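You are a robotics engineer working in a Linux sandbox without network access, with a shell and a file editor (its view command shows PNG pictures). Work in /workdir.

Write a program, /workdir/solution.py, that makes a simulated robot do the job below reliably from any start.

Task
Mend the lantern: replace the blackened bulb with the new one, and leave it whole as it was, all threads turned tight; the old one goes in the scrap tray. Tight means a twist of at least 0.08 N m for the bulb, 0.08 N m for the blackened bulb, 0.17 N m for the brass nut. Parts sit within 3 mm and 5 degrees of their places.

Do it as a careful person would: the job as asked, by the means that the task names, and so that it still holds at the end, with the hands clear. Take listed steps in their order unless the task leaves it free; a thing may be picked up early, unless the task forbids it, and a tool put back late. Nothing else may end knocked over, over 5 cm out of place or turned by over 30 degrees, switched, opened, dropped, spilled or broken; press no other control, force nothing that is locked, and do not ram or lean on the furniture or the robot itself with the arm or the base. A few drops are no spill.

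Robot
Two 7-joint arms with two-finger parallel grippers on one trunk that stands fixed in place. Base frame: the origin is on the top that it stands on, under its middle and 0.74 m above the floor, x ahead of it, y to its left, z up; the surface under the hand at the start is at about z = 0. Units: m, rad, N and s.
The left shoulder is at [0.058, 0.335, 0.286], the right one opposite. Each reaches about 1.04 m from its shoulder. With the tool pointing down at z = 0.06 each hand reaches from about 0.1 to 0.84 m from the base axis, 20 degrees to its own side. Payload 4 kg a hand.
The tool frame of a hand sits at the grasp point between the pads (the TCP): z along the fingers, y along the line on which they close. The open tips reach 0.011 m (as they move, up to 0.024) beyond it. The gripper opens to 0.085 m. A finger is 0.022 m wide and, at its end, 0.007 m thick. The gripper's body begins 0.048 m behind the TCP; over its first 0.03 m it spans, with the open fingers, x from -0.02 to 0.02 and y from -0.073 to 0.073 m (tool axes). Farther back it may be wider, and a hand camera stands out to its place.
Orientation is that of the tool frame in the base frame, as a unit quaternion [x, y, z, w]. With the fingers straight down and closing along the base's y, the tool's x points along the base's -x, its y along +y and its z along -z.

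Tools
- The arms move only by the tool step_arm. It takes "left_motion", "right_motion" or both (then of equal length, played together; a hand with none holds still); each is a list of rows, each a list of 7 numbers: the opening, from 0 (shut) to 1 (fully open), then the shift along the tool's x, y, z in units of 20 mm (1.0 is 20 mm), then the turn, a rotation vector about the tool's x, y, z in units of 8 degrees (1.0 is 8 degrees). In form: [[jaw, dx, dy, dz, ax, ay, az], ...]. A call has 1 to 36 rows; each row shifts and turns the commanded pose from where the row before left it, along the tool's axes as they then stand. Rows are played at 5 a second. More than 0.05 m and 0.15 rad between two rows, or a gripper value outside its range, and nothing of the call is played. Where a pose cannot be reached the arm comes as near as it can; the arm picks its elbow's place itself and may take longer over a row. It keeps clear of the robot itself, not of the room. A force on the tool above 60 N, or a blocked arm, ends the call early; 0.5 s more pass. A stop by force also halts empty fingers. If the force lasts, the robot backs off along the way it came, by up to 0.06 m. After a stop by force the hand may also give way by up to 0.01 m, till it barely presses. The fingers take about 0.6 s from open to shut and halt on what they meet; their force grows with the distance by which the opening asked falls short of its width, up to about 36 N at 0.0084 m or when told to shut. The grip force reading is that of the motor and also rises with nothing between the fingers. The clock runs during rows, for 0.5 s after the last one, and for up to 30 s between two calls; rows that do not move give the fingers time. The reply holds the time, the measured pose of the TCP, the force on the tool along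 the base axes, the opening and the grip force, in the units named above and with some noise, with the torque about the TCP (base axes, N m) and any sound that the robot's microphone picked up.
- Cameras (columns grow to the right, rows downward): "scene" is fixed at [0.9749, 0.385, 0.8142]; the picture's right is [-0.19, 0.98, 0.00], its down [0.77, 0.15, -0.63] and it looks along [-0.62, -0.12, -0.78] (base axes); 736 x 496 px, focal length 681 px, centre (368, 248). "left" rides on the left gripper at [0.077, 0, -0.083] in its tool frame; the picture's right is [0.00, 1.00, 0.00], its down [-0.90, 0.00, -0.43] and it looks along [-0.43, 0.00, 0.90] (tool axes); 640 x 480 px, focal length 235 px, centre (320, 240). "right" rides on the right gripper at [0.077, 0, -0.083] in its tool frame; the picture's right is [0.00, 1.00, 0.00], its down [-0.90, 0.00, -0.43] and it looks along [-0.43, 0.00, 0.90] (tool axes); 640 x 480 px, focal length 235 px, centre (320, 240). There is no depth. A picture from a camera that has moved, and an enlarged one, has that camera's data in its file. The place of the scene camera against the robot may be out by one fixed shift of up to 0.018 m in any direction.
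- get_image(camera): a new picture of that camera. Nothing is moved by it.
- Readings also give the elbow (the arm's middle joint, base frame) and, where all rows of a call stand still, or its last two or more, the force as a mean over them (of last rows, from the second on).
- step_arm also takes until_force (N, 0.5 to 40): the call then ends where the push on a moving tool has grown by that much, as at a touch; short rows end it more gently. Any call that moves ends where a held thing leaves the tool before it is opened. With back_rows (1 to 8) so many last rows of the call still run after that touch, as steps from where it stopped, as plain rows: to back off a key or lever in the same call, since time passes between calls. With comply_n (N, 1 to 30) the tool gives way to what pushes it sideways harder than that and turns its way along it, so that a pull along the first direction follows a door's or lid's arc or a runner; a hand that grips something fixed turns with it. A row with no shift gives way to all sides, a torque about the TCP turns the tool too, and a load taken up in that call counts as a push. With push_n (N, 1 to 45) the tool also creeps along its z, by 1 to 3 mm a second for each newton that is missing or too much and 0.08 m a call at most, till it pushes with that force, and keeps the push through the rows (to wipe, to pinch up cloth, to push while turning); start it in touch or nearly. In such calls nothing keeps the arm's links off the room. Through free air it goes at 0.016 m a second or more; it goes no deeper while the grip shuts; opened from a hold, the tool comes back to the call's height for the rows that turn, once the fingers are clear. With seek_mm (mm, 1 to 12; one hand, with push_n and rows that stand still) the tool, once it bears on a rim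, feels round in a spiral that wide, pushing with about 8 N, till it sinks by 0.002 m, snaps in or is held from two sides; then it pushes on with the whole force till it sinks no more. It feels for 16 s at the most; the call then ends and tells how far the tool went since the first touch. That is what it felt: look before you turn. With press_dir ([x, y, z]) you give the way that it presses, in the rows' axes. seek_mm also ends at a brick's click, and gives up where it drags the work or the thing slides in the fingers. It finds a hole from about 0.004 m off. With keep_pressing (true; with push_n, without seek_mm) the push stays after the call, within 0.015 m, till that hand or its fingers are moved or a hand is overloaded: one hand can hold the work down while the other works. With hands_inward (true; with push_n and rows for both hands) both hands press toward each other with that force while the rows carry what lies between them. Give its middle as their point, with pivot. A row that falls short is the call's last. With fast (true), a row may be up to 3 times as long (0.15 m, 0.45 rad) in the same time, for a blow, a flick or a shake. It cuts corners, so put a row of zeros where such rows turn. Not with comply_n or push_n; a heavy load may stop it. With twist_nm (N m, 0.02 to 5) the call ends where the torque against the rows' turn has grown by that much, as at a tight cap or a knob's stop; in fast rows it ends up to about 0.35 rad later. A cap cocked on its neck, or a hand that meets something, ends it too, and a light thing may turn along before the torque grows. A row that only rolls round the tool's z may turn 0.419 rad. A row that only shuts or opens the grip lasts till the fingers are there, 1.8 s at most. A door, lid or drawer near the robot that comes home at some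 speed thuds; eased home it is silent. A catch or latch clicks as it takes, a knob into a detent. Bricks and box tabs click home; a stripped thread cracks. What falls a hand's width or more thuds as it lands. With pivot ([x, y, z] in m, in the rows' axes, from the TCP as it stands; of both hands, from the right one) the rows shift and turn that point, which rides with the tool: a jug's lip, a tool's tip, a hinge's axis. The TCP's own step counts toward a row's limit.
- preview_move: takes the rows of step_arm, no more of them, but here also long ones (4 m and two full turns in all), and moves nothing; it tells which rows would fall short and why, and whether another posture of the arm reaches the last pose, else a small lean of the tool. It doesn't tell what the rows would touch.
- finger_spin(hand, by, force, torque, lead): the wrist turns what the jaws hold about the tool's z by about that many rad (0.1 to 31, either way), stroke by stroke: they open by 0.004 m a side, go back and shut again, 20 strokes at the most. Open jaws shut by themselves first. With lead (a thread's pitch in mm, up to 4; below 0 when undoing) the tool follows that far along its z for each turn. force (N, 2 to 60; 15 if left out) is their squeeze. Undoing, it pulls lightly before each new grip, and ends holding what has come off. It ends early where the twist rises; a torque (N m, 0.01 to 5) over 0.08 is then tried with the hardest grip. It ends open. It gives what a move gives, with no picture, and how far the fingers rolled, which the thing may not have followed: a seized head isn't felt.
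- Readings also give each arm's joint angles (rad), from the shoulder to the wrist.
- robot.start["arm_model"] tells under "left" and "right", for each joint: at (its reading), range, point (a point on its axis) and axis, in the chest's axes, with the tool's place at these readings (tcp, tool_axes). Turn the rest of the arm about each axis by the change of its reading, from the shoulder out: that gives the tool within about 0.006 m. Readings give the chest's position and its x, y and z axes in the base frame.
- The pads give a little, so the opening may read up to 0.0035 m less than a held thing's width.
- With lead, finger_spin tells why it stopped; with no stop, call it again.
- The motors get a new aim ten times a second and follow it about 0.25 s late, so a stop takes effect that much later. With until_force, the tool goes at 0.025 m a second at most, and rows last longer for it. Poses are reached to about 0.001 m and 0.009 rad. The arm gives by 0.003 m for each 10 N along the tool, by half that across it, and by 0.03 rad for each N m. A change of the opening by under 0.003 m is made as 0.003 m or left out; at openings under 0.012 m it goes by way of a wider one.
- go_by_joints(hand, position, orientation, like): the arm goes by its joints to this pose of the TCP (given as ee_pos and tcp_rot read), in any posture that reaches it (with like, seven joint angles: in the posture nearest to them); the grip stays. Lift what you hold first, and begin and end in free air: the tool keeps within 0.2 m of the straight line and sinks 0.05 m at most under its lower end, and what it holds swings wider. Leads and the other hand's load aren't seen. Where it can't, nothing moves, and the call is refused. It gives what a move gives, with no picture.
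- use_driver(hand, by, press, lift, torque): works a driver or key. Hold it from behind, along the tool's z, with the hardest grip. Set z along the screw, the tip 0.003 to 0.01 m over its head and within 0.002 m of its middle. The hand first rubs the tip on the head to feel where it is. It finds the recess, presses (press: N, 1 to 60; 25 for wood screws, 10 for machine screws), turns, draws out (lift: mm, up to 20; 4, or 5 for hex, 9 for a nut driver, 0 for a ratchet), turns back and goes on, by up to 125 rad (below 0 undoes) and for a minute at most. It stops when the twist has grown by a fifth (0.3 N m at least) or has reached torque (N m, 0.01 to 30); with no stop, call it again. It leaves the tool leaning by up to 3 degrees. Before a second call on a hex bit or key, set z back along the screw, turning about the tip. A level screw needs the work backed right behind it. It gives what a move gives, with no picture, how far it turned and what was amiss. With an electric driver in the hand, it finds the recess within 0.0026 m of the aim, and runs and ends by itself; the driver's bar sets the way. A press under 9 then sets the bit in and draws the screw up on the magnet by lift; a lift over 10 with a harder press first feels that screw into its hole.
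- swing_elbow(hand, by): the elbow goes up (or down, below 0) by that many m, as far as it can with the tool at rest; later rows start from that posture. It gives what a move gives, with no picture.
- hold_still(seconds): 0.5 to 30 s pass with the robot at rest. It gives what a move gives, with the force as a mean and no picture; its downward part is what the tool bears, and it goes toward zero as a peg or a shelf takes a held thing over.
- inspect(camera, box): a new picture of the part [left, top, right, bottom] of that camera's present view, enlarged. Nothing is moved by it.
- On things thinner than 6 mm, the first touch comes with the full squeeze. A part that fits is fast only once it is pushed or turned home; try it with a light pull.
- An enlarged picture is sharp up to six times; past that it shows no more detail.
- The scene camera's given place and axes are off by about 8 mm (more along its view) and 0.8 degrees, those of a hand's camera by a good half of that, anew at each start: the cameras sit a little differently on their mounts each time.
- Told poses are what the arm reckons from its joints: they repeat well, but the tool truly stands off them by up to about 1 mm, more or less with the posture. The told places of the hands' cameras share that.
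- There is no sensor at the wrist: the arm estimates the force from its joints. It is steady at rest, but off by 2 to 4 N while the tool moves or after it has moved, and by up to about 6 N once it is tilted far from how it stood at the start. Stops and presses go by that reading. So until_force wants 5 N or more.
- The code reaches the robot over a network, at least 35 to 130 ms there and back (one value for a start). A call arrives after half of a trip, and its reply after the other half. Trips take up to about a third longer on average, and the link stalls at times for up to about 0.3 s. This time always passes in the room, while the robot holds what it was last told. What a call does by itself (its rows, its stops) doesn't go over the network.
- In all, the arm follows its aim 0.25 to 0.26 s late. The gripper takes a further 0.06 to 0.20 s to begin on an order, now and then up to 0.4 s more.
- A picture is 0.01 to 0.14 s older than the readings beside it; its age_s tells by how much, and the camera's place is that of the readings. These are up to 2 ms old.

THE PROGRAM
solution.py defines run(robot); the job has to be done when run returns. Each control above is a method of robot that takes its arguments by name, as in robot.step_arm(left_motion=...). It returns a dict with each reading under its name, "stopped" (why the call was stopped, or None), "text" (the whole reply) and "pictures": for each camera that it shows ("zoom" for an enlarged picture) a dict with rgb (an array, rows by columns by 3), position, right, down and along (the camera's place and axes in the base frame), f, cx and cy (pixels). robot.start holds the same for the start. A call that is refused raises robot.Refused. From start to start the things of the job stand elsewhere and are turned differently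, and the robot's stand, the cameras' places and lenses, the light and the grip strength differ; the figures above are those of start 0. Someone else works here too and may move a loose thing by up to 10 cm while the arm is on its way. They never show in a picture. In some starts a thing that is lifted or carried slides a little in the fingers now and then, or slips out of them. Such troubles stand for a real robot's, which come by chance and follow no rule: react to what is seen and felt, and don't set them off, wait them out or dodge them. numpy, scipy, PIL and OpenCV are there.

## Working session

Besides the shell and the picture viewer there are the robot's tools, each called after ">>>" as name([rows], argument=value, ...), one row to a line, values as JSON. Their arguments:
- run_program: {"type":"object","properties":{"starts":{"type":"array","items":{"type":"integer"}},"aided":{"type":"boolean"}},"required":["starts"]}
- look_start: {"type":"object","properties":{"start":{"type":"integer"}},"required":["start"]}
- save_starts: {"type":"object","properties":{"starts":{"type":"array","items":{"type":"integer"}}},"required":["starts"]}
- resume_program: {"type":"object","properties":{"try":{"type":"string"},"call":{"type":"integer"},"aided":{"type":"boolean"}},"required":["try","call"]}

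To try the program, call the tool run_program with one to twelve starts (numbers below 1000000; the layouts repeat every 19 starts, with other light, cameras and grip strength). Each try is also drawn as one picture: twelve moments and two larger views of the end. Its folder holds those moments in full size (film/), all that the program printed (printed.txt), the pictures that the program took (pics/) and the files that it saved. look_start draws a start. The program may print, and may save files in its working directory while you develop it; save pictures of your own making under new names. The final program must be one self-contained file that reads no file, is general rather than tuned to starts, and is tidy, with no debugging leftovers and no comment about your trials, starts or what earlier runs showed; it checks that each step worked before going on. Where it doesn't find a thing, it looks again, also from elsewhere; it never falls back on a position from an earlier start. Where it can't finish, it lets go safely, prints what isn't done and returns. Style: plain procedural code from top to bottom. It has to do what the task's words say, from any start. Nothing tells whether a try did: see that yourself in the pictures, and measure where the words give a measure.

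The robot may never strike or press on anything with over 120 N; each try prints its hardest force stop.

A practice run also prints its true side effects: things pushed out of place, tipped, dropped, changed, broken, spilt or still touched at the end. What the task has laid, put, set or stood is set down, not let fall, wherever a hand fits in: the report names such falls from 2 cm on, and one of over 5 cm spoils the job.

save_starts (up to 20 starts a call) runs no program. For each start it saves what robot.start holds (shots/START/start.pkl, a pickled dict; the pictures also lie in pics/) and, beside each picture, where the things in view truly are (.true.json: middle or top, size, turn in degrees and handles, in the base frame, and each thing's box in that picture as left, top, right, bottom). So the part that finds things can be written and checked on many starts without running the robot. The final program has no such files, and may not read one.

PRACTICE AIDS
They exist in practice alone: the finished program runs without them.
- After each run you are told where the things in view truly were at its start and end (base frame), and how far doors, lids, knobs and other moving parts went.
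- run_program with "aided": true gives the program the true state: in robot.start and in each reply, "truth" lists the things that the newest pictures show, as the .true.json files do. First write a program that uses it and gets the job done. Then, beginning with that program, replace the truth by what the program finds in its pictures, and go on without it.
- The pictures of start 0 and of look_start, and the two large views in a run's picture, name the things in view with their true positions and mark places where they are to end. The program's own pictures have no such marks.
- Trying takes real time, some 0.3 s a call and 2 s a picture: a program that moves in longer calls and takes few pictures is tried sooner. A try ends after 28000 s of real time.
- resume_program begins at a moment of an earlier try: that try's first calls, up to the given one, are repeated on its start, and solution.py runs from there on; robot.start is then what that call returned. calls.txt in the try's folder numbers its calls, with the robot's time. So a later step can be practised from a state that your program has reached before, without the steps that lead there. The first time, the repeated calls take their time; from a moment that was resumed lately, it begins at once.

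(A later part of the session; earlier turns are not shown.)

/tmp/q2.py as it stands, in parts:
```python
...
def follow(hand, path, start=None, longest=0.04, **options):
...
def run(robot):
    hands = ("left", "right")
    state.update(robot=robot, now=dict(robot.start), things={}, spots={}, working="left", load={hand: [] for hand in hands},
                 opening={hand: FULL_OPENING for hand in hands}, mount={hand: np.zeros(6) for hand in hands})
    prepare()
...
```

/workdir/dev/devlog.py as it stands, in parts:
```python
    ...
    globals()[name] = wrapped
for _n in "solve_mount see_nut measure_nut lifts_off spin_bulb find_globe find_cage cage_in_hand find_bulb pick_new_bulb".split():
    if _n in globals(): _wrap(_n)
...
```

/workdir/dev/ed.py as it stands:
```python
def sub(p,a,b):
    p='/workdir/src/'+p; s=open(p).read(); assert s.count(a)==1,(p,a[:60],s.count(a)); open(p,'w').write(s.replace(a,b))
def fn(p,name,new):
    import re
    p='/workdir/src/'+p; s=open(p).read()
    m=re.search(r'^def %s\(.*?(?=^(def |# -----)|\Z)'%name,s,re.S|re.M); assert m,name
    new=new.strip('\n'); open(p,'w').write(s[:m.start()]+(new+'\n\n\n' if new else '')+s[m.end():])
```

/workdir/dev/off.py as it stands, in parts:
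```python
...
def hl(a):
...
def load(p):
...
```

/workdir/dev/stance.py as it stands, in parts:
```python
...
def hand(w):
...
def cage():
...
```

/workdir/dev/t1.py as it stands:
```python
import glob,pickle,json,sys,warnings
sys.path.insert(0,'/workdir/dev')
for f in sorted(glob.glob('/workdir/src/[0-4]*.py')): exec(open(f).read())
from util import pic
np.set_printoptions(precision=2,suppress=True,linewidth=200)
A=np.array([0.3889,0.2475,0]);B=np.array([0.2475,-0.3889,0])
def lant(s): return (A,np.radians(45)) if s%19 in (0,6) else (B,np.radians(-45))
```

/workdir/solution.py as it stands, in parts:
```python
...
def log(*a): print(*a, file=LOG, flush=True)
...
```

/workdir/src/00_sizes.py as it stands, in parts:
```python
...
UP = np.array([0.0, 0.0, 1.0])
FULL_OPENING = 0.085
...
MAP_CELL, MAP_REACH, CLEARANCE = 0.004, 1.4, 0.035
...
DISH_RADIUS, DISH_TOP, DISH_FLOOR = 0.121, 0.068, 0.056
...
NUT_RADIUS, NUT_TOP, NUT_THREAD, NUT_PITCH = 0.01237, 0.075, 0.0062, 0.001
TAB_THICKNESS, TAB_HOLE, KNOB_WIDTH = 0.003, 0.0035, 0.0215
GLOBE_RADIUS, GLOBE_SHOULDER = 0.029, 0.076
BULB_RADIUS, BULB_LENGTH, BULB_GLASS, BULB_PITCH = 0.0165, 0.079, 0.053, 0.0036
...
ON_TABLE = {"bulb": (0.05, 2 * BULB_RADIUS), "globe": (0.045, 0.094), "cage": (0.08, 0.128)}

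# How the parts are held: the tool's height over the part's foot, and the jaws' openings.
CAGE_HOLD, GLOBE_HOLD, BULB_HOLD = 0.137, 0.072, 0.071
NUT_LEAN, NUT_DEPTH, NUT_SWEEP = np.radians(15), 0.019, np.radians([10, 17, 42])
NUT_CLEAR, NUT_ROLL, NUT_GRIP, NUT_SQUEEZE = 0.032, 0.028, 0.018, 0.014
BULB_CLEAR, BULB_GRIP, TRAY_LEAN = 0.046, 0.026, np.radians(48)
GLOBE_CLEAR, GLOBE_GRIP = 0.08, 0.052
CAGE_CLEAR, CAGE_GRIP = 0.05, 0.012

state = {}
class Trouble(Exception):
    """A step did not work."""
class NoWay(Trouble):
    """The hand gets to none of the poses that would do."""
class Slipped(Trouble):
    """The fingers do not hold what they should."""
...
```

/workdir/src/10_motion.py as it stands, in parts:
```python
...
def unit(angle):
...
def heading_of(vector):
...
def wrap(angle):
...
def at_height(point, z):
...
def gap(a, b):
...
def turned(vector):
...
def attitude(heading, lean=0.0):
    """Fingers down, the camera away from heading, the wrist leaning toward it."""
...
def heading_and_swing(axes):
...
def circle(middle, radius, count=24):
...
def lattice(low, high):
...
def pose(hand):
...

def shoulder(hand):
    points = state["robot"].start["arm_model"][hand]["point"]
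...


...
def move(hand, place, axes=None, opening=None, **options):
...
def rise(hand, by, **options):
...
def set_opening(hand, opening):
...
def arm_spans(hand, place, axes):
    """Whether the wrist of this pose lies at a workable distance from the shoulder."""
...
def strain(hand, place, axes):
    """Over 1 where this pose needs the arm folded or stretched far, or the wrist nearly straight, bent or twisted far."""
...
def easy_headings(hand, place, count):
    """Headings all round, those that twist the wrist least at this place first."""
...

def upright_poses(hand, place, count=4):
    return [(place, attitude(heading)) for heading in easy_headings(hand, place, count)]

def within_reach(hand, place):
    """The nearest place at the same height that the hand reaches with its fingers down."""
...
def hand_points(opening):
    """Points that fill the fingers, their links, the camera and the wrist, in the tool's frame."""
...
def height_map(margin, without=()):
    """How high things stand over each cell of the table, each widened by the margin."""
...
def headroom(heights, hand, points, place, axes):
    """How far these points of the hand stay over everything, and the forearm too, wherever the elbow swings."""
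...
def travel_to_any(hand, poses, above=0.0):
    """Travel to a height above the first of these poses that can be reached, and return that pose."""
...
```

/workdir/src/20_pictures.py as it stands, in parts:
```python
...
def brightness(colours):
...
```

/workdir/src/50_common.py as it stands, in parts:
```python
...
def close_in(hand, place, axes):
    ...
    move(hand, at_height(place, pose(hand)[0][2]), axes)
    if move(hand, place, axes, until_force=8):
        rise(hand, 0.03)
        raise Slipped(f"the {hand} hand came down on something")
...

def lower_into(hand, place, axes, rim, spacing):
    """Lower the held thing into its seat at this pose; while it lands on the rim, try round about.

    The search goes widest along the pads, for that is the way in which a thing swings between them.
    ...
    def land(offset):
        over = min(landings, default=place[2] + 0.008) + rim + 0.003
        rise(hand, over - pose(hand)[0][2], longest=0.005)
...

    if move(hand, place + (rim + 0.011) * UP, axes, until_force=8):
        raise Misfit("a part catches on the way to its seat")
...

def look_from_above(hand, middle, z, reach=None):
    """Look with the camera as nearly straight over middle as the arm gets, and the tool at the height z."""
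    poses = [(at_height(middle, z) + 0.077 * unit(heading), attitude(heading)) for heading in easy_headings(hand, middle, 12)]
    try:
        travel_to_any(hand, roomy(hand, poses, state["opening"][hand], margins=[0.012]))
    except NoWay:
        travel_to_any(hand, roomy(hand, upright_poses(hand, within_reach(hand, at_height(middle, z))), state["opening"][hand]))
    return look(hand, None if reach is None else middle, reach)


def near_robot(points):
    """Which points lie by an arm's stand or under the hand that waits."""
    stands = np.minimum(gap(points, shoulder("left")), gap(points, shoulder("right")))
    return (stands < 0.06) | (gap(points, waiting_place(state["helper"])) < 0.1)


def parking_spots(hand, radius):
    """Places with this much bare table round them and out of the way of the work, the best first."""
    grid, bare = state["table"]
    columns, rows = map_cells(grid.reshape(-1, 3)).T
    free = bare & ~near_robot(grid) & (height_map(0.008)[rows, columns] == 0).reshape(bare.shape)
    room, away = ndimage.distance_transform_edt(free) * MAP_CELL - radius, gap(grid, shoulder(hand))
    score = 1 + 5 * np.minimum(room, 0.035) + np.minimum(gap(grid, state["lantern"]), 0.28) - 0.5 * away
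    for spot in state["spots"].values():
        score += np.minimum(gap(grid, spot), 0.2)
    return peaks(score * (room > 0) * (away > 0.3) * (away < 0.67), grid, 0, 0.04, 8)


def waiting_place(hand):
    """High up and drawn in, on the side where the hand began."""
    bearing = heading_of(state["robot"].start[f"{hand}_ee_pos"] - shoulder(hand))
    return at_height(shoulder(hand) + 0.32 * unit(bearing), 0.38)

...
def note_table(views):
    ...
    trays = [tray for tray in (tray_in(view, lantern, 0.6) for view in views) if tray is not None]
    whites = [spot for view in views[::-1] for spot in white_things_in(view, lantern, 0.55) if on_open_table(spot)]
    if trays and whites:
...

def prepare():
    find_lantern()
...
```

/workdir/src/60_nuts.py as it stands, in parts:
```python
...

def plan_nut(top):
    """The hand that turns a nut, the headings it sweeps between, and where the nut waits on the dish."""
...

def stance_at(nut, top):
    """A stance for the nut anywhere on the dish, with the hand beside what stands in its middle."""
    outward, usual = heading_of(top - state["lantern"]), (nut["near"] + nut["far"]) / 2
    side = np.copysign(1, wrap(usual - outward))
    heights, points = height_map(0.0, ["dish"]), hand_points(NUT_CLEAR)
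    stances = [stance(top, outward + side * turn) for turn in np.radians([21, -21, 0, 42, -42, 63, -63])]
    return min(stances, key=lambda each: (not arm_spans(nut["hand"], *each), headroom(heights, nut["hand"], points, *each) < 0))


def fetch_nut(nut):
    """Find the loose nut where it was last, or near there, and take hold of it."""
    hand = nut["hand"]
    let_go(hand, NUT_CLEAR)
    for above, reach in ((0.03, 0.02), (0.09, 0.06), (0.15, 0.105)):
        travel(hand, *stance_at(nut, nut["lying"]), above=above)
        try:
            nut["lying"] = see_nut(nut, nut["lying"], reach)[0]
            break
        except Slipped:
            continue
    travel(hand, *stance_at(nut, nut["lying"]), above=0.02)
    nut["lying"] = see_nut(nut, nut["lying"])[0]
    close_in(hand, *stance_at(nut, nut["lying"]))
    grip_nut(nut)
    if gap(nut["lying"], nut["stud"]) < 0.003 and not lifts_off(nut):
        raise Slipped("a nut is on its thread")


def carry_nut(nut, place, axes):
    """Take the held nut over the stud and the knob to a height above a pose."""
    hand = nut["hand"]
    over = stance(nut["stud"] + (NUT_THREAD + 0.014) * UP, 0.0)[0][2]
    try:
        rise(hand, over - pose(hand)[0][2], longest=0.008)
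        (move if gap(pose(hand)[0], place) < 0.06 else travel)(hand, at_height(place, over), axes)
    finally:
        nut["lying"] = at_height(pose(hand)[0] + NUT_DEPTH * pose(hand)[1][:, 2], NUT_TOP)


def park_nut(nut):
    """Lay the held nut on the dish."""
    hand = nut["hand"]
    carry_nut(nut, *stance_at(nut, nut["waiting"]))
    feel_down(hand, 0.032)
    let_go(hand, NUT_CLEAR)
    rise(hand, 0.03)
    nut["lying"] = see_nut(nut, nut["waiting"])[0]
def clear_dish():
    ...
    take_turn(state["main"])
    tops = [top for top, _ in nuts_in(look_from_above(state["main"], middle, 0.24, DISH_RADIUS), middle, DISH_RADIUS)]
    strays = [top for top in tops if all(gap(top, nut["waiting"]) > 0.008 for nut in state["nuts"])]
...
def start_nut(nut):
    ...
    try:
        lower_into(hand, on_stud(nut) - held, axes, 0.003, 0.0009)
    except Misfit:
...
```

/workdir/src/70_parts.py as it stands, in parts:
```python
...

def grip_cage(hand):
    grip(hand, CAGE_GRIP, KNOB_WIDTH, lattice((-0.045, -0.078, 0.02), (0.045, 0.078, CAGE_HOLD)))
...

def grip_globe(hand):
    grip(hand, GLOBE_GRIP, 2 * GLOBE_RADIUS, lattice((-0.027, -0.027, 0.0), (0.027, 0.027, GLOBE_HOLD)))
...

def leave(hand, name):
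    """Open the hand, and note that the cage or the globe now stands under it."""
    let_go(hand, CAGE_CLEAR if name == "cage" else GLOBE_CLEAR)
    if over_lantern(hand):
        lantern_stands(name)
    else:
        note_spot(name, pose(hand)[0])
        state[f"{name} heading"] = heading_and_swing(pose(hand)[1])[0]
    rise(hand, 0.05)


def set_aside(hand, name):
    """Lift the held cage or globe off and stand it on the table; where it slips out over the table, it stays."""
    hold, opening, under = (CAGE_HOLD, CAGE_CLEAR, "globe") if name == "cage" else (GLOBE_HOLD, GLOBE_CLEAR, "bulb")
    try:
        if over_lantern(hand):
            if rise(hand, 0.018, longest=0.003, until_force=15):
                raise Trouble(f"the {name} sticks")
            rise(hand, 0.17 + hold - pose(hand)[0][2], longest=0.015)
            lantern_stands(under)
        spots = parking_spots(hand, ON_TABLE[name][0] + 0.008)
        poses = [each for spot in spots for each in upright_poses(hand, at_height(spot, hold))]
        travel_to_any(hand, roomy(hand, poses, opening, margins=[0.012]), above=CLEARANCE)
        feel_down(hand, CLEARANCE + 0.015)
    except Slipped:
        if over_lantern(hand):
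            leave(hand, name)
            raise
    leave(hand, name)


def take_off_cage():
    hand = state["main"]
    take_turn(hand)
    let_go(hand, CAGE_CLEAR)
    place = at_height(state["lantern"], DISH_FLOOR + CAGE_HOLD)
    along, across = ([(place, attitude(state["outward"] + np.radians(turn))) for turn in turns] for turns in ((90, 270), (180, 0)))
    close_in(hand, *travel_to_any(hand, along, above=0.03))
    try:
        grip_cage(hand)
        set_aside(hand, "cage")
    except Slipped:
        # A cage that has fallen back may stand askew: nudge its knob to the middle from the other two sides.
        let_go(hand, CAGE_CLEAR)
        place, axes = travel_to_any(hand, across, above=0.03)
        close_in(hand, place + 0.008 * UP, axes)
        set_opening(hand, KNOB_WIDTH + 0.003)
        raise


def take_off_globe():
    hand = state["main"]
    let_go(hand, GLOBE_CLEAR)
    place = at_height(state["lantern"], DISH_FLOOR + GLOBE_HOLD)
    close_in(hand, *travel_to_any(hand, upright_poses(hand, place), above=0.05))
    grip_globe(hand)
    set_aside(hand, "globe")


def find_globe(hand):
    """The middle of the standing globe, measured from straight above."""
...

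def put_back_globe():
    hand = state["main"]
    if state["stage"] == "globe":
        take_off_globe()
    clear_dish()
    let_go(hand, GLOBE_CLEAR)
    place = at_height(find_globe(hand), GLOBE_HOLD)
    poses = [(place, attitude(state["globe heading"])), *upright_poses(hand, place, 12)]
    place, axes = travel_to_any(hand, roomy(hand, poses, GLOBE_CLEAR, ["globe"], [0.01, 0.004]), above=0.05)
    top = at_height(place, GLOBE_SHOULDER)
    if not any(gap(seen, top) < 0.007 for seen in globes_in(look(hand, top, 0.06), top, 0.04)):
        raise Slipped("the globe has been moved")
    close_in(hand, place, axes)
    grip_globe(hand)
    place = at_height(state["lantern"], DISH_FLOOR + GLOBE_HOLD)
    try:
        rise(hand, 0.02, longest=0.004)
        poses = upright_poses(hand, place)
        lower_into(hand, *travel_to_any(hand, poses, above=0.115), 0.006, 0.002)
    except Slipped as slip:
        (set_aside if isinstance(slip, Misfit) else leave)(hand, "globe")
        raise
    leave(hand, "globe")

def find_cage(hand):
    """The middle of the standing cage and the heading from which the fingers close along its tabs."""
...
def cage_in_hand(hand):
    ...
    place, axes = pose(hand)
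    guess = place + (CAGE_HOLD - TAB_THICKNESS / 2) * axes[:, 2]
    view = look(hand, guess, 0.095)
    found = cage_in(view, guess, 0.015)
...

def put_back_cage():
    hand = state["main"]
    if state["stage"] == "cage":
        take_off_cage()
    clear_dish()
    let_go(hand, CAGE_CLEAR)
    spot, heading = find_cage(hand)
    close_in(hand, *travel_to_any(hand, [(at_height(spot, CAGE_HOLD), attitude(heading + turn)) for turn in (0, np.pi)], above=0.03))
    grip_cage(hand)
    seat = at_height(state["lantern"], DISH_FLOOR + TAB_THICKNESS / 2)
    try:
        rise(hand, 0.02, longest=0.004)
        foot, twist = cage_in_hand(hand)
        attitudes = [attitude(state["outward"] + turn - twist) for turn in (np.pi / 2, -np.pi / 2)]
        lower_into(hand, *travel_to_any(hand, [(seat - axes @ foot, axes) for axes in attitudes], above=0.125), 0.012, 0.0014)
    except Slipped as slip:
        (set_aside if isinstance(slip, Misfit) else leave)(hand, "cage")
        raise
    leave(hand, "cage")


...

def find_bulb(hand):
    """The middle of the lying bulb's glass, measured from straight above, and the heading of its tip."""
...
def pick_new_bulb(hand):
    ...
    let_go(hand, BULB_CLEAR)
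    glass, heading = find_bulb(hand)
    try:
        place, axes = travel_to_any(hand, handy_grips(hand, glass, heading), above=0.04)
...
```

View /tmp/maps.png

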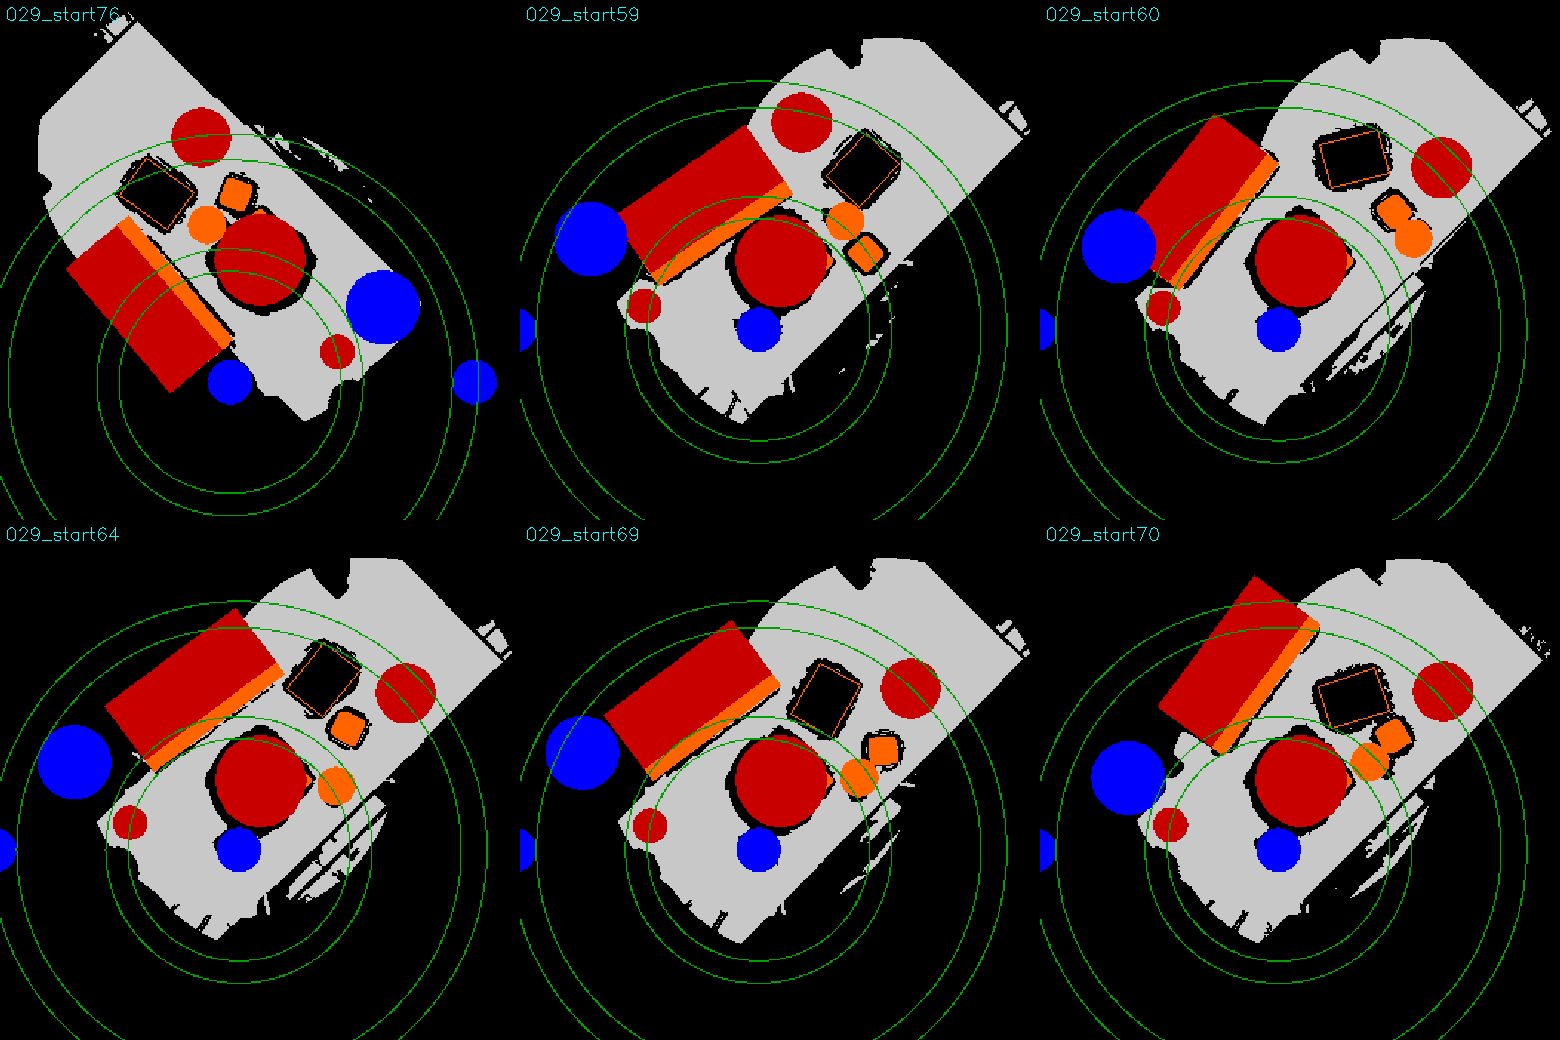

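```bash
cd /workdir && cp -r src old/src_029b 2>/dev/null; cat > /tmp/t13.py <<'E'
exec(open("dev/off.py").read())
np.set_printoptions(precision=3,suppress=True)
import stance as S
from scipy.spatial import cKDTree
load(sorted(glob.glob('runs/029_start60/state_*put_back_nut.pkl'))[-1])
heights, points = height_map(0.0, ["dish"]), hand_points(NUT_CLEAR)
L=state['lantern']
C=S.cage(); H=S.hand(0.032); allH=np.vstack(list(H.values()))
for r in (0.054,0.058,0.062,0.066,0.07,0.074):
    row=[]
    for turn in (0,21,32,42,52,63):
        ok=0; cl=[]
        for ang in range(0,360,10):
            top=at_height(L+r*unit(np.radians(ang)),0.072)
            p,a=stance(top,np.radians(ang+turn))
            ok+=headroom(heights,'right',points,p,a)>=0
            if ang<90: cl.append((cKDTree(allH@a.T+p-L).query(C[:,:3])[0]-C[:,3]).min())
        row.append('%2d:%2d(%4.1f)'%(turn,ok,min(cl)*1000))
    print(r,'  '.join(row))
E
python3 /tmp/t13.py
```

```text
0.054  0: 0( 4.3)  21: 0(-1.1)  32: 0(-1.7)  42: 0(-1.8)  52: 0(-1.7)  63: 0(-1.8)
0.058  0:34( 4.3)  21: 0( 1.9)  32: 0(-1.0)  42: 0(-1.8)  52: 0(-1.8)  63: 0(-1.8)
0.062  0:36( 4.3)  21: 8( 4.3)  32: 0( 0.6)  42: 0(-0.9)  52: 0(-1.9)  63: 0(-1.7)
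0.066  0:36( 4.3)  21:36( 4.6)  32: 3( 3.8)  42: 0( 0.8)  52: 0(-1.4)  63: 0(-1.7)
0.07  0:36( 4.6)  21:36( 5.6)  32:36( 7.7)  42: 6( 3.7)  52: 0( 0.8)  63: 0(-1.7)
0.074  0:36( 6.5)  21:36( 7.6)  32:36(11.6)  42:36( 7.1)  52: 0( 3.9)  63: 0(-1.7)
```

```bash
cd /workdir && cat > /tmp/e1.py <<'E'
import sys; sys.path.insert(0,'dev')
from ed import *
sub('00_sizes.py','''TAB_THICKNESS, TAB_HOLE, KNOB_WIDTH = 0.003, 0.0035, 0.0215
''','''TAB_THICKNESS, TAB_HOLE = 0.003, 0.0035
''')
sub('00_sizes.py','''# How the parts are held: the tool's height over the part's foot, and the jaws' openings.
CAGE_HOLD, GLOBE_HOLD, BULB_HOLD = 0.137, 0.072, 0.071
''','''# How nuts and bulbs are held: the tool's lean, its distance from the part, and the jaws' openings.
''')
sub('00_sizes.py','''BULB_CLEAR, BULB_GRIP, TRAY_LEAN = 0.046, 0.026, np.radians(48)
GLOBE_CLEAR, GLOBE_GRIP = 0.08, 0.052
CAGE_CLEAR, CAGE_GRIP = 0.05, 0.012
''','''BULB_HOLD, BULB_CLEAR, BULB_GRIP, TRAY_LEAN = 0.071, 0.046, 0.026, np.radians(48)

# The two covers: the height and the width at which each is gripped, how far that lies beyond the tool's point,
# the openings that clear and hold it, half the size of its foot, and what it covers.
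COVERS = {"cage": dict(height=0.1195, width=0.0215, depth=0.0175, clear=0.05, shut=0.012, foot=(0.045, 0.078), under="globe"),
          "globe": dict(height=0.064, width=0.058, depth=0.008, clear=0.08, shut=0.052, foot=(0.027, 0.027), under="bulb")}

# The leans that take the hand nearer to its shoulder or farther from it than it gets upright.
LEANS = np.radians([0, 18, -18])
HAND_CAMERA = np.array([0.077, 0.0, -0.083])
''')
sub('10_motion.py','''def shoulder(hand):''','''def lean_of(hand):
    return np.arcsin(pose(hand)[1][2, 0])


def shoulder(hand):''')
sub('10_motion.py','''def upright_poses(hand, place, count=4):
    return [(place, attitude(heading)) for heading in easy_headings(hand, place, count)]''','''def upright_poses(hand, place):
    return [(place, attitude(heading)) for heading in easy_headings(hand, place, 4)]''')

sub('50_common.py','''    if move(hand, place, axes, until_force=8):
        rise(hand, 0.03)''','''    if move(hand, place, axes, until_force=8) and pose(hand)[0][2] > place[2] + 0.003:
        rise(hand, 0.03)''')
sub('50_common.py','''def lower_into(hand, place, axes, rim, spacing):
    """Lower the held thing into its seat at this pose; while it lands on the rim, try round about.
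''','''def lower_into(hand, place, axes, rim, spacing, slid=0.008):
    """Lower the held thing, which may have slid down this far, into its seat; while it lands on the rim, try round about.
''')
sub('50_common.py','default=place[2] + 0.008)','default=place[2] + slid)')
sub('50_common.py','place + (rim + 0.011) * UP','place + (slid + rim + 0.003) * UP')
fn('50_common.py','look_from_above','''
def look_from_above(hand, middle, z, reach=None):
    """Look with the camera as nearly straight over middle as the arm gets, and the tool at the height z."""
    attitudes = [attitude(heading, lean) for lean in LEANS[:2] for heading in easy_headings(hand, middle, 12)]
    poses = [(at_height(middle - axes @ HAND_CAMERA, z), axes) for axes in attitudes]
    try:
        travel_to_any(hand, roomy(hand, poses, state["opening"][hand], margins=[0.012]))
    except NoWay:
        travel_to_any(hand, roomy(hand, upright_poses(hand, within_reach(hand, at_height(middle, z))), state["opening"][hand]))
    return look(hand, None if reach is None else middle, reach)


def places_to_try(hand, spot, guesses_in):
    """Where a thing was last, and then wherever something like it shows in wider looks."""
    yield spot
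    ahead = unit(heading_of(spot - shoulder(hand)))
    for out, z, reach in ((0.05, 0.28, 0.14), (-0.04, 0.24, 0.14), (0.09, 0.34, 0.3)):
        yield from guesses_in(look_from_above(hand, spot + out * ahead, z, reach + 0.07), spot, reach)


def find(hand, name, spot, guesses_in, sight):
    """Where a loose thing is, as sighted from close over it."""
    for guess in places_to_try(hand, spot, guesses_in):
        try:
            for _ in range(3):
                before, guess = guess, sight(hand, guess)
                if gap(guess, before) < 0.008:
                    return guess
        except (NoWay, Slipped):
            continue
    raise Trouble(f"{name} is not to be seen")
''')

# nuts
fn('60_nuts.py','stance_at','''
def stance_at(nut, top):
    """A stance for the nut anywhere on the dish, with the hand beside what stands in its middle."""
    hand, outward = nut["hand"], heading_of(top - state["lantern"])
    side = np.copysign(1, wrap((nut["near"] + nut["far"]) / 2 - outward))
    top = at_height(state["lantern"] + max(0.06, gap(top, state["lantern"])) * unit(outward), top[2])
    heights, points = height_map(0.0, ["dish"]), hand_points(NUT_CLEAR)
    for turn in np.radians([21, -21, 0, 42, -42, 63, -63, 90, -90]):
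        place, axes = stance(top, outward + side * turn)
        if arm_spans(hand, place, axes) and headroom(heights, hand, points, place, axes) >= 0:
            return place, axes
    raise NoWay("a nut lies out of reach")
''')
fn('60_nuts.py','fetch_nut','''
def fetch_nut(nut):
    """Find the loose nut and take hold of it."""
    def guesses_in(view, middle, reach):
        return [top for top, _ in nuts_in(view, middle, reach) if gap(top, other.get("lying", other["stud"])) > NUT_RADIUS]

    def sight(_, guess):
        travel(hand, *stance_at(nut, guess), above=0.025)
        return see_nut(nut, guess, 0.02)[0]

    hand, other = nut["hand"], next(each for each in state["nuts"] if each is not nut)
    let_go(hand, NUT_CLEAR)
    nut["lying"] = find(hand, "a nut", nut["lying"], guesses_in, sight)
    if nut["lying"][2] < nut["waiting"][2] - 0.0025:
        raise Trouble("a nut has fallen over")
    close_in(hand, *stance_at(nut, nut["lying"]))
    grip_nut(nut)
    if gap(nut["lying"], nut["stud"]) < 0.003 and not lifts_off(nut):
        raise Slipped("a nut is on its thread")
''')
fn('60_nuts.py','carry_nut','''
def carry_nut(nut, place, axes):
    """Take the held nut to just above a pose, no higher than the stud makes it necessary."""
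    hand = nut["hand"]
    tops = [at_height(p + NUT_DEPTH * a[:, 2], NUT_TOP) for p, a in (pose(hand), (place, axes))]
    first, last = (heading_and_swing(a)[0] for a in (pose(hand)[1], axes))
    way = []
    for top, heading in zip(np.linspace(*tops, 6), np.linspace(first, first + wrap(last - first), 6)):
        lift = np.interp(gap(top, nut["stud"]), (0.012, 0.04), (NUT_THREAD + 0.006, 0.002))
        way.append((*stance(top + lift * UP, heading), NUT_GRIP))
    try:
        if gap(*tops) < 0.06 and pose(hand)[0][2] < place[2] + 0.03:
            follow(hand, way, longest=0.005)
        else:
            travel(hand, *way[-1][:2])
    finally:
        nut["lying"] = at_height(pose(hand)[0] + NUT_DEPTH * pose(hand)[1][:, 2], NUT_TOP)
''')
sub('60_nuts.py','feel_down(hand, 0.032)','feel_down(hand, 0.015)')
sub('60_nuts.py','axes, 0.003, 0.0009)','axes, 0.003, 0.0009, slid=0.0)')

# covers
fn('70_parts.py','grip_cage','''
def grips_on(name, foot, headings, leans=LEANS[:1]):
    """Poses that hold the upright cage or globe with its foot at this place."""
    attitudes = [attitude(heading, lean) for lean in leans for heading in headings]
    return [(foot + COVERS[name]["height"] * UP - COVERS[name]["depth"] * axes[:, 2], axes) for axes in attitudes]


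def foot_of(hand, name):
    """Where the foot of the held cage or globe is."""
    place, axes = pose(hand)
    return place + COVERS[name]["depth"] * axes[:, 2] - COVERS[name]["height"] * UP


def reach_over(hand, name, spot, headings, above):
    """Travel to a height over a grip on the cage or the globe on the table, and return that grip."""
    poses = grips_on(name, at_height(spot, 0.0), headings, LEANS)
    return travel_to_any(hand, roomy(hand, poses, COVERS[name]["clear"], [name], [0.01, 0.004, 0.0]), above)
''')
fn('70_parts.py','grip_globe','''
def grip_cover(hand, name):
    cover = COVERS[name]
    room = lattice((*np.negative(cover["foot"]), 0.0), (*cover["foot"], cover["height"])) @ turned([0.0, lean_of(hand), 0.0])
    grip(hand, cover["shut"], cover["width"], room + cover["depth"] * UP)
    forget_spot(name)
''')
fn('70_parts.py','leave','''
def leave(hand, name):
    """Open the hand, and note that the cage or the globe now stands under it."""
    let_go(hand, COVERS[name]["clear"])
    if over_lantern(hand):
        lantern_stands(name)
    else:
        note_spot(name, foot_of(hand, name))
        state["headings"][name] = heading_and_swing(pose(hand)[1])[0]
    rise(hand, 0.05)
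''')
fn('70_parts.py','set_aside','''
def set_aside(hand, name):
    """Lift the held cage or globe off and stand it on the table; where it slips out over the table, it stays."""
    lean = lean_of(hand)
    try:
        if over_lantern(hand):
            if rise(hand, 0.018, longest=0.003, until_force=15):
                raise Trouble(f"the {name} sticks")
            rise(hand, 0.17 - foot_of(hand, name)[2], longest=0.015)
            lantern_stands(COVERS[name]["under"])
        spots = parking_spots(hand, ON_TABLE[name][0] + 0.008)
        poses = [each for spot in spots for each in grips_on(name, spot, easy_headings(hand, spot, 4), [lean])]
        travel_to_any(hand, roomy(hand, poses, COVERS[name]["clear"], margins=[0.012]), above=CLEARANCE)
        feel_down(hand, CLEARANCE + 0.015)
    except Slipped:
        if over_lantern(hand):
            leave(hand, name)
            raise
    leave(hand, name)
''')
fn('70_parts.py','take_off_cage','''
def take_off_cage():
    hand, seat = state["main"], at_height(state["lantern"], DISH_FLOOR)
    take_turn(hand)
    let_go(hand, COVERS["cage"]["clear"])
    along, across = (grips_on("cage", seat, state["outward"] + np.radians(turns)) for turns in ((90, 270), (180, 0)))
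    close_in(hand, *travel_to_any(hand, along, above=0.03))
    try:
        grip_cover(hand, "cage")
        set_aside(hand, "cage")
    except Slipped:
        # A cage that has fallen back may stand askew: nudge its knob to the middle from the other two sides.
        let_go(hand, COVERS["cage"]["clear"])
        place, axes = travel_to_any(hand, across, above=0.03)
        close_in(hand, place + 0.008 * UP, axes)
        set_opening(hand, COVERS["cage"]["width"] + 0.003)
        raise
''')
fn('70_parts.py','take_off_globe','''
def take_off_globe():
    hand, seat = state["main"], at_height(state["lantern"], DISH_FLOOR)
    let_go(hand, COVERS["globe"]["clear"])
    close_in(hand, *travel_to_any(hand, grips_on("globe", seat, easy_headings(hand, seat, 4)), above=0.05))
    grip_cover(hand, "globe")
    set_aside(hand, "globe")
''')
fn('70_parts.py','find_globe','''
def sight_globe(hand, guess):
    """The middle of the standing globe's shoulder; only from straight above is its outline a full circle."""
    view = look_from_above(hand, guess, 0.16, 0.08)
    fits = [fit_circle(view, each, GLOBE_RADIUS, lambda colours: -brightness(colours), 0.003) for each in globes_in(view, guess, 0.04)]
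    for middle, radius, seen in sorted(fits, key=lambda fit: -fit[2])[:1]:
        if gap(middle, guess) > 0.008 or (seen > 0.5 and abs(radius - GLOBE_RADIUS) < 0.0015):
            note_spot("globe", middle)
            return middle
    raise Slipped("the globe is not where it should be")
''')
fn('70_parts.py','put_back_globe','''
def put_back_globe():
    hand, seat = state["main"], at_height(state["lantern"], DISH_FLOOR)
    if state["stage"] == "globe":
        take_off_globe()
    clear_dish()
    let_go(hand, COVERS["globe"]["clear"])
    top = find(hand, "the globe", at_height(state["spots"]["globe"], GLOBE_SHOULDER), globes_in, sight_globe)
    place, axes = reach_over(hand, "globe", top, easy_headings(hand, top, 12), 0.05)
    if not any(gap(seen, top) < 0.007 for seen in globes_in(look(hand, top, 0.06), top, 0.04)):
        raise Slipped("the globe has been moved")
    close_in(hand, place, axes)
    grip_cover(hand, "globe")
    poses = grips_on("globe", seat, easy_headings(hand, seat, 4), [lean_of(hand)])
    try:
        rise(hand, 0.02, longest=0.004)
        lower_into(hand, *travel_to_any(hand, poses, above=0.115), 0.006, 0.002)
    except Slipped as slip:
        (set_aside if isinstance(slip, Misfit) else leave)(hand, "globe")
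        raise
    leave(hand, "globe")
''')
fn('70_parts.py','find_cage','''
def note_tabs(tabs):
    """Note the heading, next to the last one, from which the fingers close along the cage's tabs."""
    state["headings"]["cage"] += wrap(2 * (tabs + np.pi / 2 - state["headings"]["cage"])) / 2


def cages_in(view, middle, reach):
    for place, tabs in filter(None, [cage_in(view, middle, reach)]):
        note_tabs(tabs)
        yield place


def sight_cage(hand, guess):
    """The middle of the standing cage's foot, from the holes that show on both sides of the hand."""
    for _ in range(2):
        reach_over(hand, "cage", guess, state["headings"]["cage"] + np.array([0.0, np.pi]), 0.038)
        view = look(hand, guess, 0.105)
        found = cage_in(view, guess, 0.02)
        if not found:
            break
        holes = tab_holes_in(view, *found)
        guess, tabs = (at_height(np.mean(holes, axis=0), guess[2]), heading_of(holes[1] - holes[0])) if holes else found
        note_tabs(tabs)
        note_spot("cage", guess)
        if holes:
            return guess
    raise Slipped("the cage is not where it should be")
''')
sub('70_parts.py','''    guess = place + (CAGE_HOLD - TAB_THICKNESS / 2) * axes[:, 2]
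''','''    guess = foot_of(hand, "cage") + TAB_THICKNESS / 2 * UP
''')
fn('70_parts.py','put_back_cage','''
def put_back_cage():
    hand, seat = state["main"], at_height(state["lantern"], DISH_FLOOR + TAB_THICKNESS / 2)
    if state["stage"] == "cage":
        take_off_cage()
    clear_dish()
    let_go(hand, COVERS["cage"]["clear"])
    spot = find(hand, "the cage", at_height(state["spots"]["cage"], TAB_THICKNESS / 2), cages_in, sight_cage)
    close_in(hand, *reach_over(hand, "cage", spot, state["headings"]["cage"] + np.array([0.0, np.pi]), 0.03))
    grip_cover(hand, "cage")
    try:
        rise(hand, 0.02, longest=0.004)
        foot, twist = cage_in_hand(hand)
        attitudes = [attitude(state["outward"] + turn - twist, lean_of(hand)) for turn in (np.pi / 2, -np.pi / 2)]
        lower_into(hand, *travel_to_any(hand, [(seat - axes @ foot, axes) for axes in attitudes], above=0.125), 0.012, 0.0014)
    except Slipped as slip:
        (set_aside if isinstance(slip, Misfit) else leave)(hand, "cage")
        raise
    leave(hand, "cage")
''')
fn('70_parts.py','find_bulb','''
def bulbs_in(view, middle, reach):
    return filter(on_open_table, white_things_in(view, middle, reach))


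def sight_bulb(hand, guess):
    """The middle of the lying bulb's glass, measured from straight above; the heading of its tip is noted."""
    found = bulb_in(look_from_above(hand, guess, 0.13, 0.075), guess)
    if not found:
        raise Slipped("the new bulb is not where it should be")
    glass, state["headings"]["bulb"] = found
    note_spot("bulb", glass)
    return glass
''')
sub('70_parts.py','''    glass, heading = find_bulb(hand)
''','''    glass = find(hand, "the new bulb", at_height(state["spots"].get("bulb", pose(hand)[0]), BULB_RADIUS), bulbs_in, sight_bulb)
    heading = state["headings"]["bulb"]
''')
sub('50_common.py','''    whites = [spot for view in views[::-1] for spot in white_things_in(view, lantern, 0.55) if on_open_table(spot)]''','''    whites = [spot for view in views[::-1] for spot in bulbs_in(view, lantern, 0.55)]''')
sub('90_run.py','''things={}, spots={}, working="left", load={hand: [] for hand in hands},
                 opening={hand: FULL_OPENING for hand in hands}, mount={hand: np.zeros(6) for hand in hands})''','''things={}, spots={}, headings={}, working="left",
                 load={hand: [] for hand in hands}, opening={hand: FULL_OPENING for hand in hands},
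                 mount={hand: np.zeros(6) for hand in hands})''')
E
python3 /tmp/e1.py && sed -i 's/find_globe find_cage cage_in_hand find_bulb/find sight_globe sight_cage sight_bulb cage_in_hand/' dev/devlog.py && dev/build.sh; grep -n "CAGE_\|GLOBE_CLEAR\|GLOBE_HOLD\|GLOBE_GRIP\|KNOB" src/*.py; cat dev/probe.sh; cat /tmp/q2.py | head -50
```

```text
1670 solution.py
#!/bin/sh
# probe.sh file.py: solution.py = sources + logger + file (which redefines run or job)
cd /workdir; cat src/*.py dev/devlog.py dev/probe_head.py $1 > solution.py; python3 -c "import solution"
def nut_yaw(nut):
    ts = sorted(truth("brass nut"), key=lambda t: gap(np.array(t["centre"]), nut["stud"]))
    return ts[0]["yaw"] if ts else None

_follow = follow
TRACE = []
def follow(hand, path, start=None, longest=0.04, **options):
    r = _follow(hand, path, start, longest, **options)
    if "twist_nm" in options:
        import re
        m = re.search(r"row (\d+)", state["now"]["text"])
        TRACE.append("%s%s/y%s" % ("S" if r else "-", m.group(1) if r and m else "", nut_yaw(state["nut"])))
    return r

def run(robot):
    hands = ("left", "right")
    state.update(robot=robot, now=dict(robot.start), things={}, spots={}, working="left", load={hand: [] for hand in hands},
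                 opening={hand: FULL_OPENING for hand in hands}, mount={hand: np.zeros(6) for hand in hands})
    prepare()
    for index in (1, 0):
        nut = state["nut"] = state["nuts"][index]; hand = nut["hand"]
        take_turn(hand)
        if not state["mount"][hand].any():
            nut["stud"] = min(calibrate(hand), key=lambda top: gap(top, nut["stud"]))
        reach_round_nut(nut)
        _, nut["stud"], nut["radius"] = see_nut(nut, nut["stud"])
        log("@@ nut", index, hand, "first yaw", nut_yaw(nut), np.degrees([nut["nearest"], nut["far"]]), "spans", [round(float(np.linalg.norm(elbow_and_wrist(hand, *stance(nut["stud"], h))[1] - shoulder(hand))), 3) for h in (nut["nearest"], nut["near"], nut["far"])])
        stroke_nut(nut, 1, 8)
        measure_nut(nut)
        y0 = nut_yaw(nut)
        try: tighten_nut(nut)
        except Trouble as e: log("@@ TROUBLE", e)
        measure_nut(nut)
        log("@@", y0, " ".join(TRACE), "end", nut_yaw(nut)); TRACE.clear()
        rise(hand, 0.04)
```

```bash
cd /workdir && cat > /tmp/e2.py <<'E'
import sys; sys.path.insert(0,'dev')
from ed import *
fn('60_nuts.py','carry_nut','''
def carry_nut(nut, place, axes):
    """Take the held nut to just above a pose, no higher than the stud makes it necessary."""
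    hand = nut["hand"]
    ends = [pose(hand), (place, axes)]
    first, last = (heading_and_swing(a)[0] for _, a in ends)
    way = []
    for top, heading in zip(np.linspace(*(top_in(*end) for end in ends), 6), np.linspace(first, first + wrap(last - first), 6)):
        least = NUT_TOP + np.interp(gap(top, nut["stud"]), (0.012, 0.04), (NUT_THREAD + 0.006, 0.002))
        way.append((*stance(at_height(top, max(least, top[2] + 0.002)), heading), NUT_GRIP))
    try:
        if gap(pose(hand)[0], place) < 0.06:
            follow(hand, way, longest=0.005)
        else:
            travel(hand, *way[-1][:2])
    finally:
        nut["lying"] = at_height(top_in(*pose(hand)), NUT_TOP)
''')
sub('60_nuts.py','''def plan_nut(top):''','''def top_in(place, axes):
    """Where the top is of the nut that this stance holds."""
    return place + NUT_DEPTH * axes[:, 2] + 0.005 * UP


def plan_nut(top):''')
fn('70_parts.py','bulbs_in','')
sub('50_common.py','''def prepare():''','''def bulbs_in(view, middle, reach):
    return filter(on_open_table, white_things_in(view, middle, reach))


def prepare():''')
E
python3 /tmp/e2.py; cat dev/probe_head.py; cat > /tmp/q3.py <<'E'

def reach_over(hand, name, spot, headings, above):
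    k = 1 + int(round(state["robot"].start["left_ee_pos"][0] * 1e4)) % 2
    try:
        poses = grips_on(name, at_height(spot, 0.0), headings, LEANS[k:k + 1])
        return travel_to_any(hand, roomy(hand, poses, COVERS[name]["clear"], [name], [0.01, 0.004, 0.0]), above)
    except NoWay:
        log("@@ forced lean not reachable")
        poses = grips_on(name, at_height(spot, 0.0), headings, LEANS)
        return travel_to_any(hand, roomy(hand, poses, COVERS[name]["clear"], [name], [0.01, 0.004, 0.0]), above)
E
dev/probe.sh /tmp/q3.py; python3 -m pyflakes solution.py | head
```

```text
def restore(robot, path):
    keep = _pickle.load(open("/workdir/runs/" + path, "rb"))
    start = keep.pop("start"); state.update(keep)
    class R:
        def __getattr__(s, k): return getattr(robot, k)
    state["robot"] = R(); state["robot"].start = start
    state["now"] = {**start, **dict(robot.start)}
python3.13: No module named pyflakes
```

```bash
cd /workdir && cat > /tmp/t14.py <<'E'
exec(open("dev/off.py").read())
np.set_printoptions(precision=4,suppress=True)
h=load(sorted(glob.glob('runs/029_start69/state_*put_back_globe.pkl'))[-1])
print(grips_on('cage',np.zeros(3),[0.3]), grips_on('globe',np.zeros(3),[0.0],LEANS))
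a=attitude(0.5); print(-a@HAND_CAMERA, 0.077*unit(0.5))
for name,spot,hs in (('globe',np.array([.146,-.133,0]),None),('globe',np.array([.197,.037,0]),None),('globe',state['spots']['globe'],None),('cage',state['spots']['cage'],1),('cage',state['spots']['cage']+0.1*unit(-0.75),1)):
    hs=easy_headings(h,spot,12) if hs is None else state['cage heading']+np.array([0,np.pi])
    P=roomy(h,grips_on(name,spot,hs,LEANS),COVERS[name]['clear'],[name],[0.01,0.004,0.0])
    P=sorted((e for e in P if arm_spans(h,*e)),key=lambda e:max(1,strain(h,*e)))
    print(name,gap(spot,shoulder(h)).round(3),len(P),[(hl(a),round(float(np.degrees(np.arcsin(a[2,0])))),round(float(strain(h,p,a)),2)) for p,a in P[:5]])
t=np.array([.1,.2,.075]); print(top_in(*stance(t,0.4)))
E
python3 /tmp/t14.py
```

```text
[(array([0.   , 0.   , 0.137]), array([[-0.9553, -0.2955,  0.    ],
       [-0.2955,  0.9553,  0.    ],
       [ 0.    ,  0.    , -1.    ]]))] [(array([0.   , 0.   , 0.072]), array([[-1.,  0.,  0.],
       [ 0.,  1.,  0.],
       [ 0.,  0., -1.]])), (array([0.0025, 0.    , 0.0716]), array([[-0.9511,  0.    , -0.309 ],
       [ 0.    ,  1.    ,  0.    ],
       [ 0.309 ,  0.    , -0.9511]])), (array([-0.0025,  0.    ,  0.0716]), array([[-0.9511,  0.    ,  0.309 ],
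       [ 0.    ,  1.    ,  0.    ],
       [-0.309 ,  0.    , -0.9511]]))]
[ 0.0676  0.0369 -0.083 ] [0.0676 0.0369 0.    ]
globe 0.215 14 [('y-114 l18', -18, 0.8), ('y-144 l18', -18, 0.83), ('y-84 l18', -18, 0.83), ('y-174 l18', -18, 0.9), ('y-54 l18', -18, 0.9)]
globe 0.392 35 [('y-110 l0', 0, 0.64), ('y-140 l0', 0, 0.64), ('y-80 l0', 0, 0.64), ('y-170 l0', 0, 0.64), ('y-50 l0', 0, 0.64)]
globe 0.301 30 [('y-103 l0', 0, 0.82), ('y-133 l0', 0, 0.82), ('y-73 l0', 0, 0.82), ('y-163 l0', 0, 0.82), ('y-43 l0', 0, 0.82)]
cage 0.599 6 [('y137 l0', 0, 0.9), ('y137 l18', 18, 0.75), ('y137 l18', -18, 1.04), ('y-43 l18', -18, 1.74), ('y-43 l0', 0, 1.74)]
cage 0.699 4 [('y137 l18', 18, 0.89), ('y137 l0', 0, 1.04), ('y-43 l18', -18, 1.75), ('y-43 l0', 0, 1.75)]
[0.1   0.2   0.075]
```

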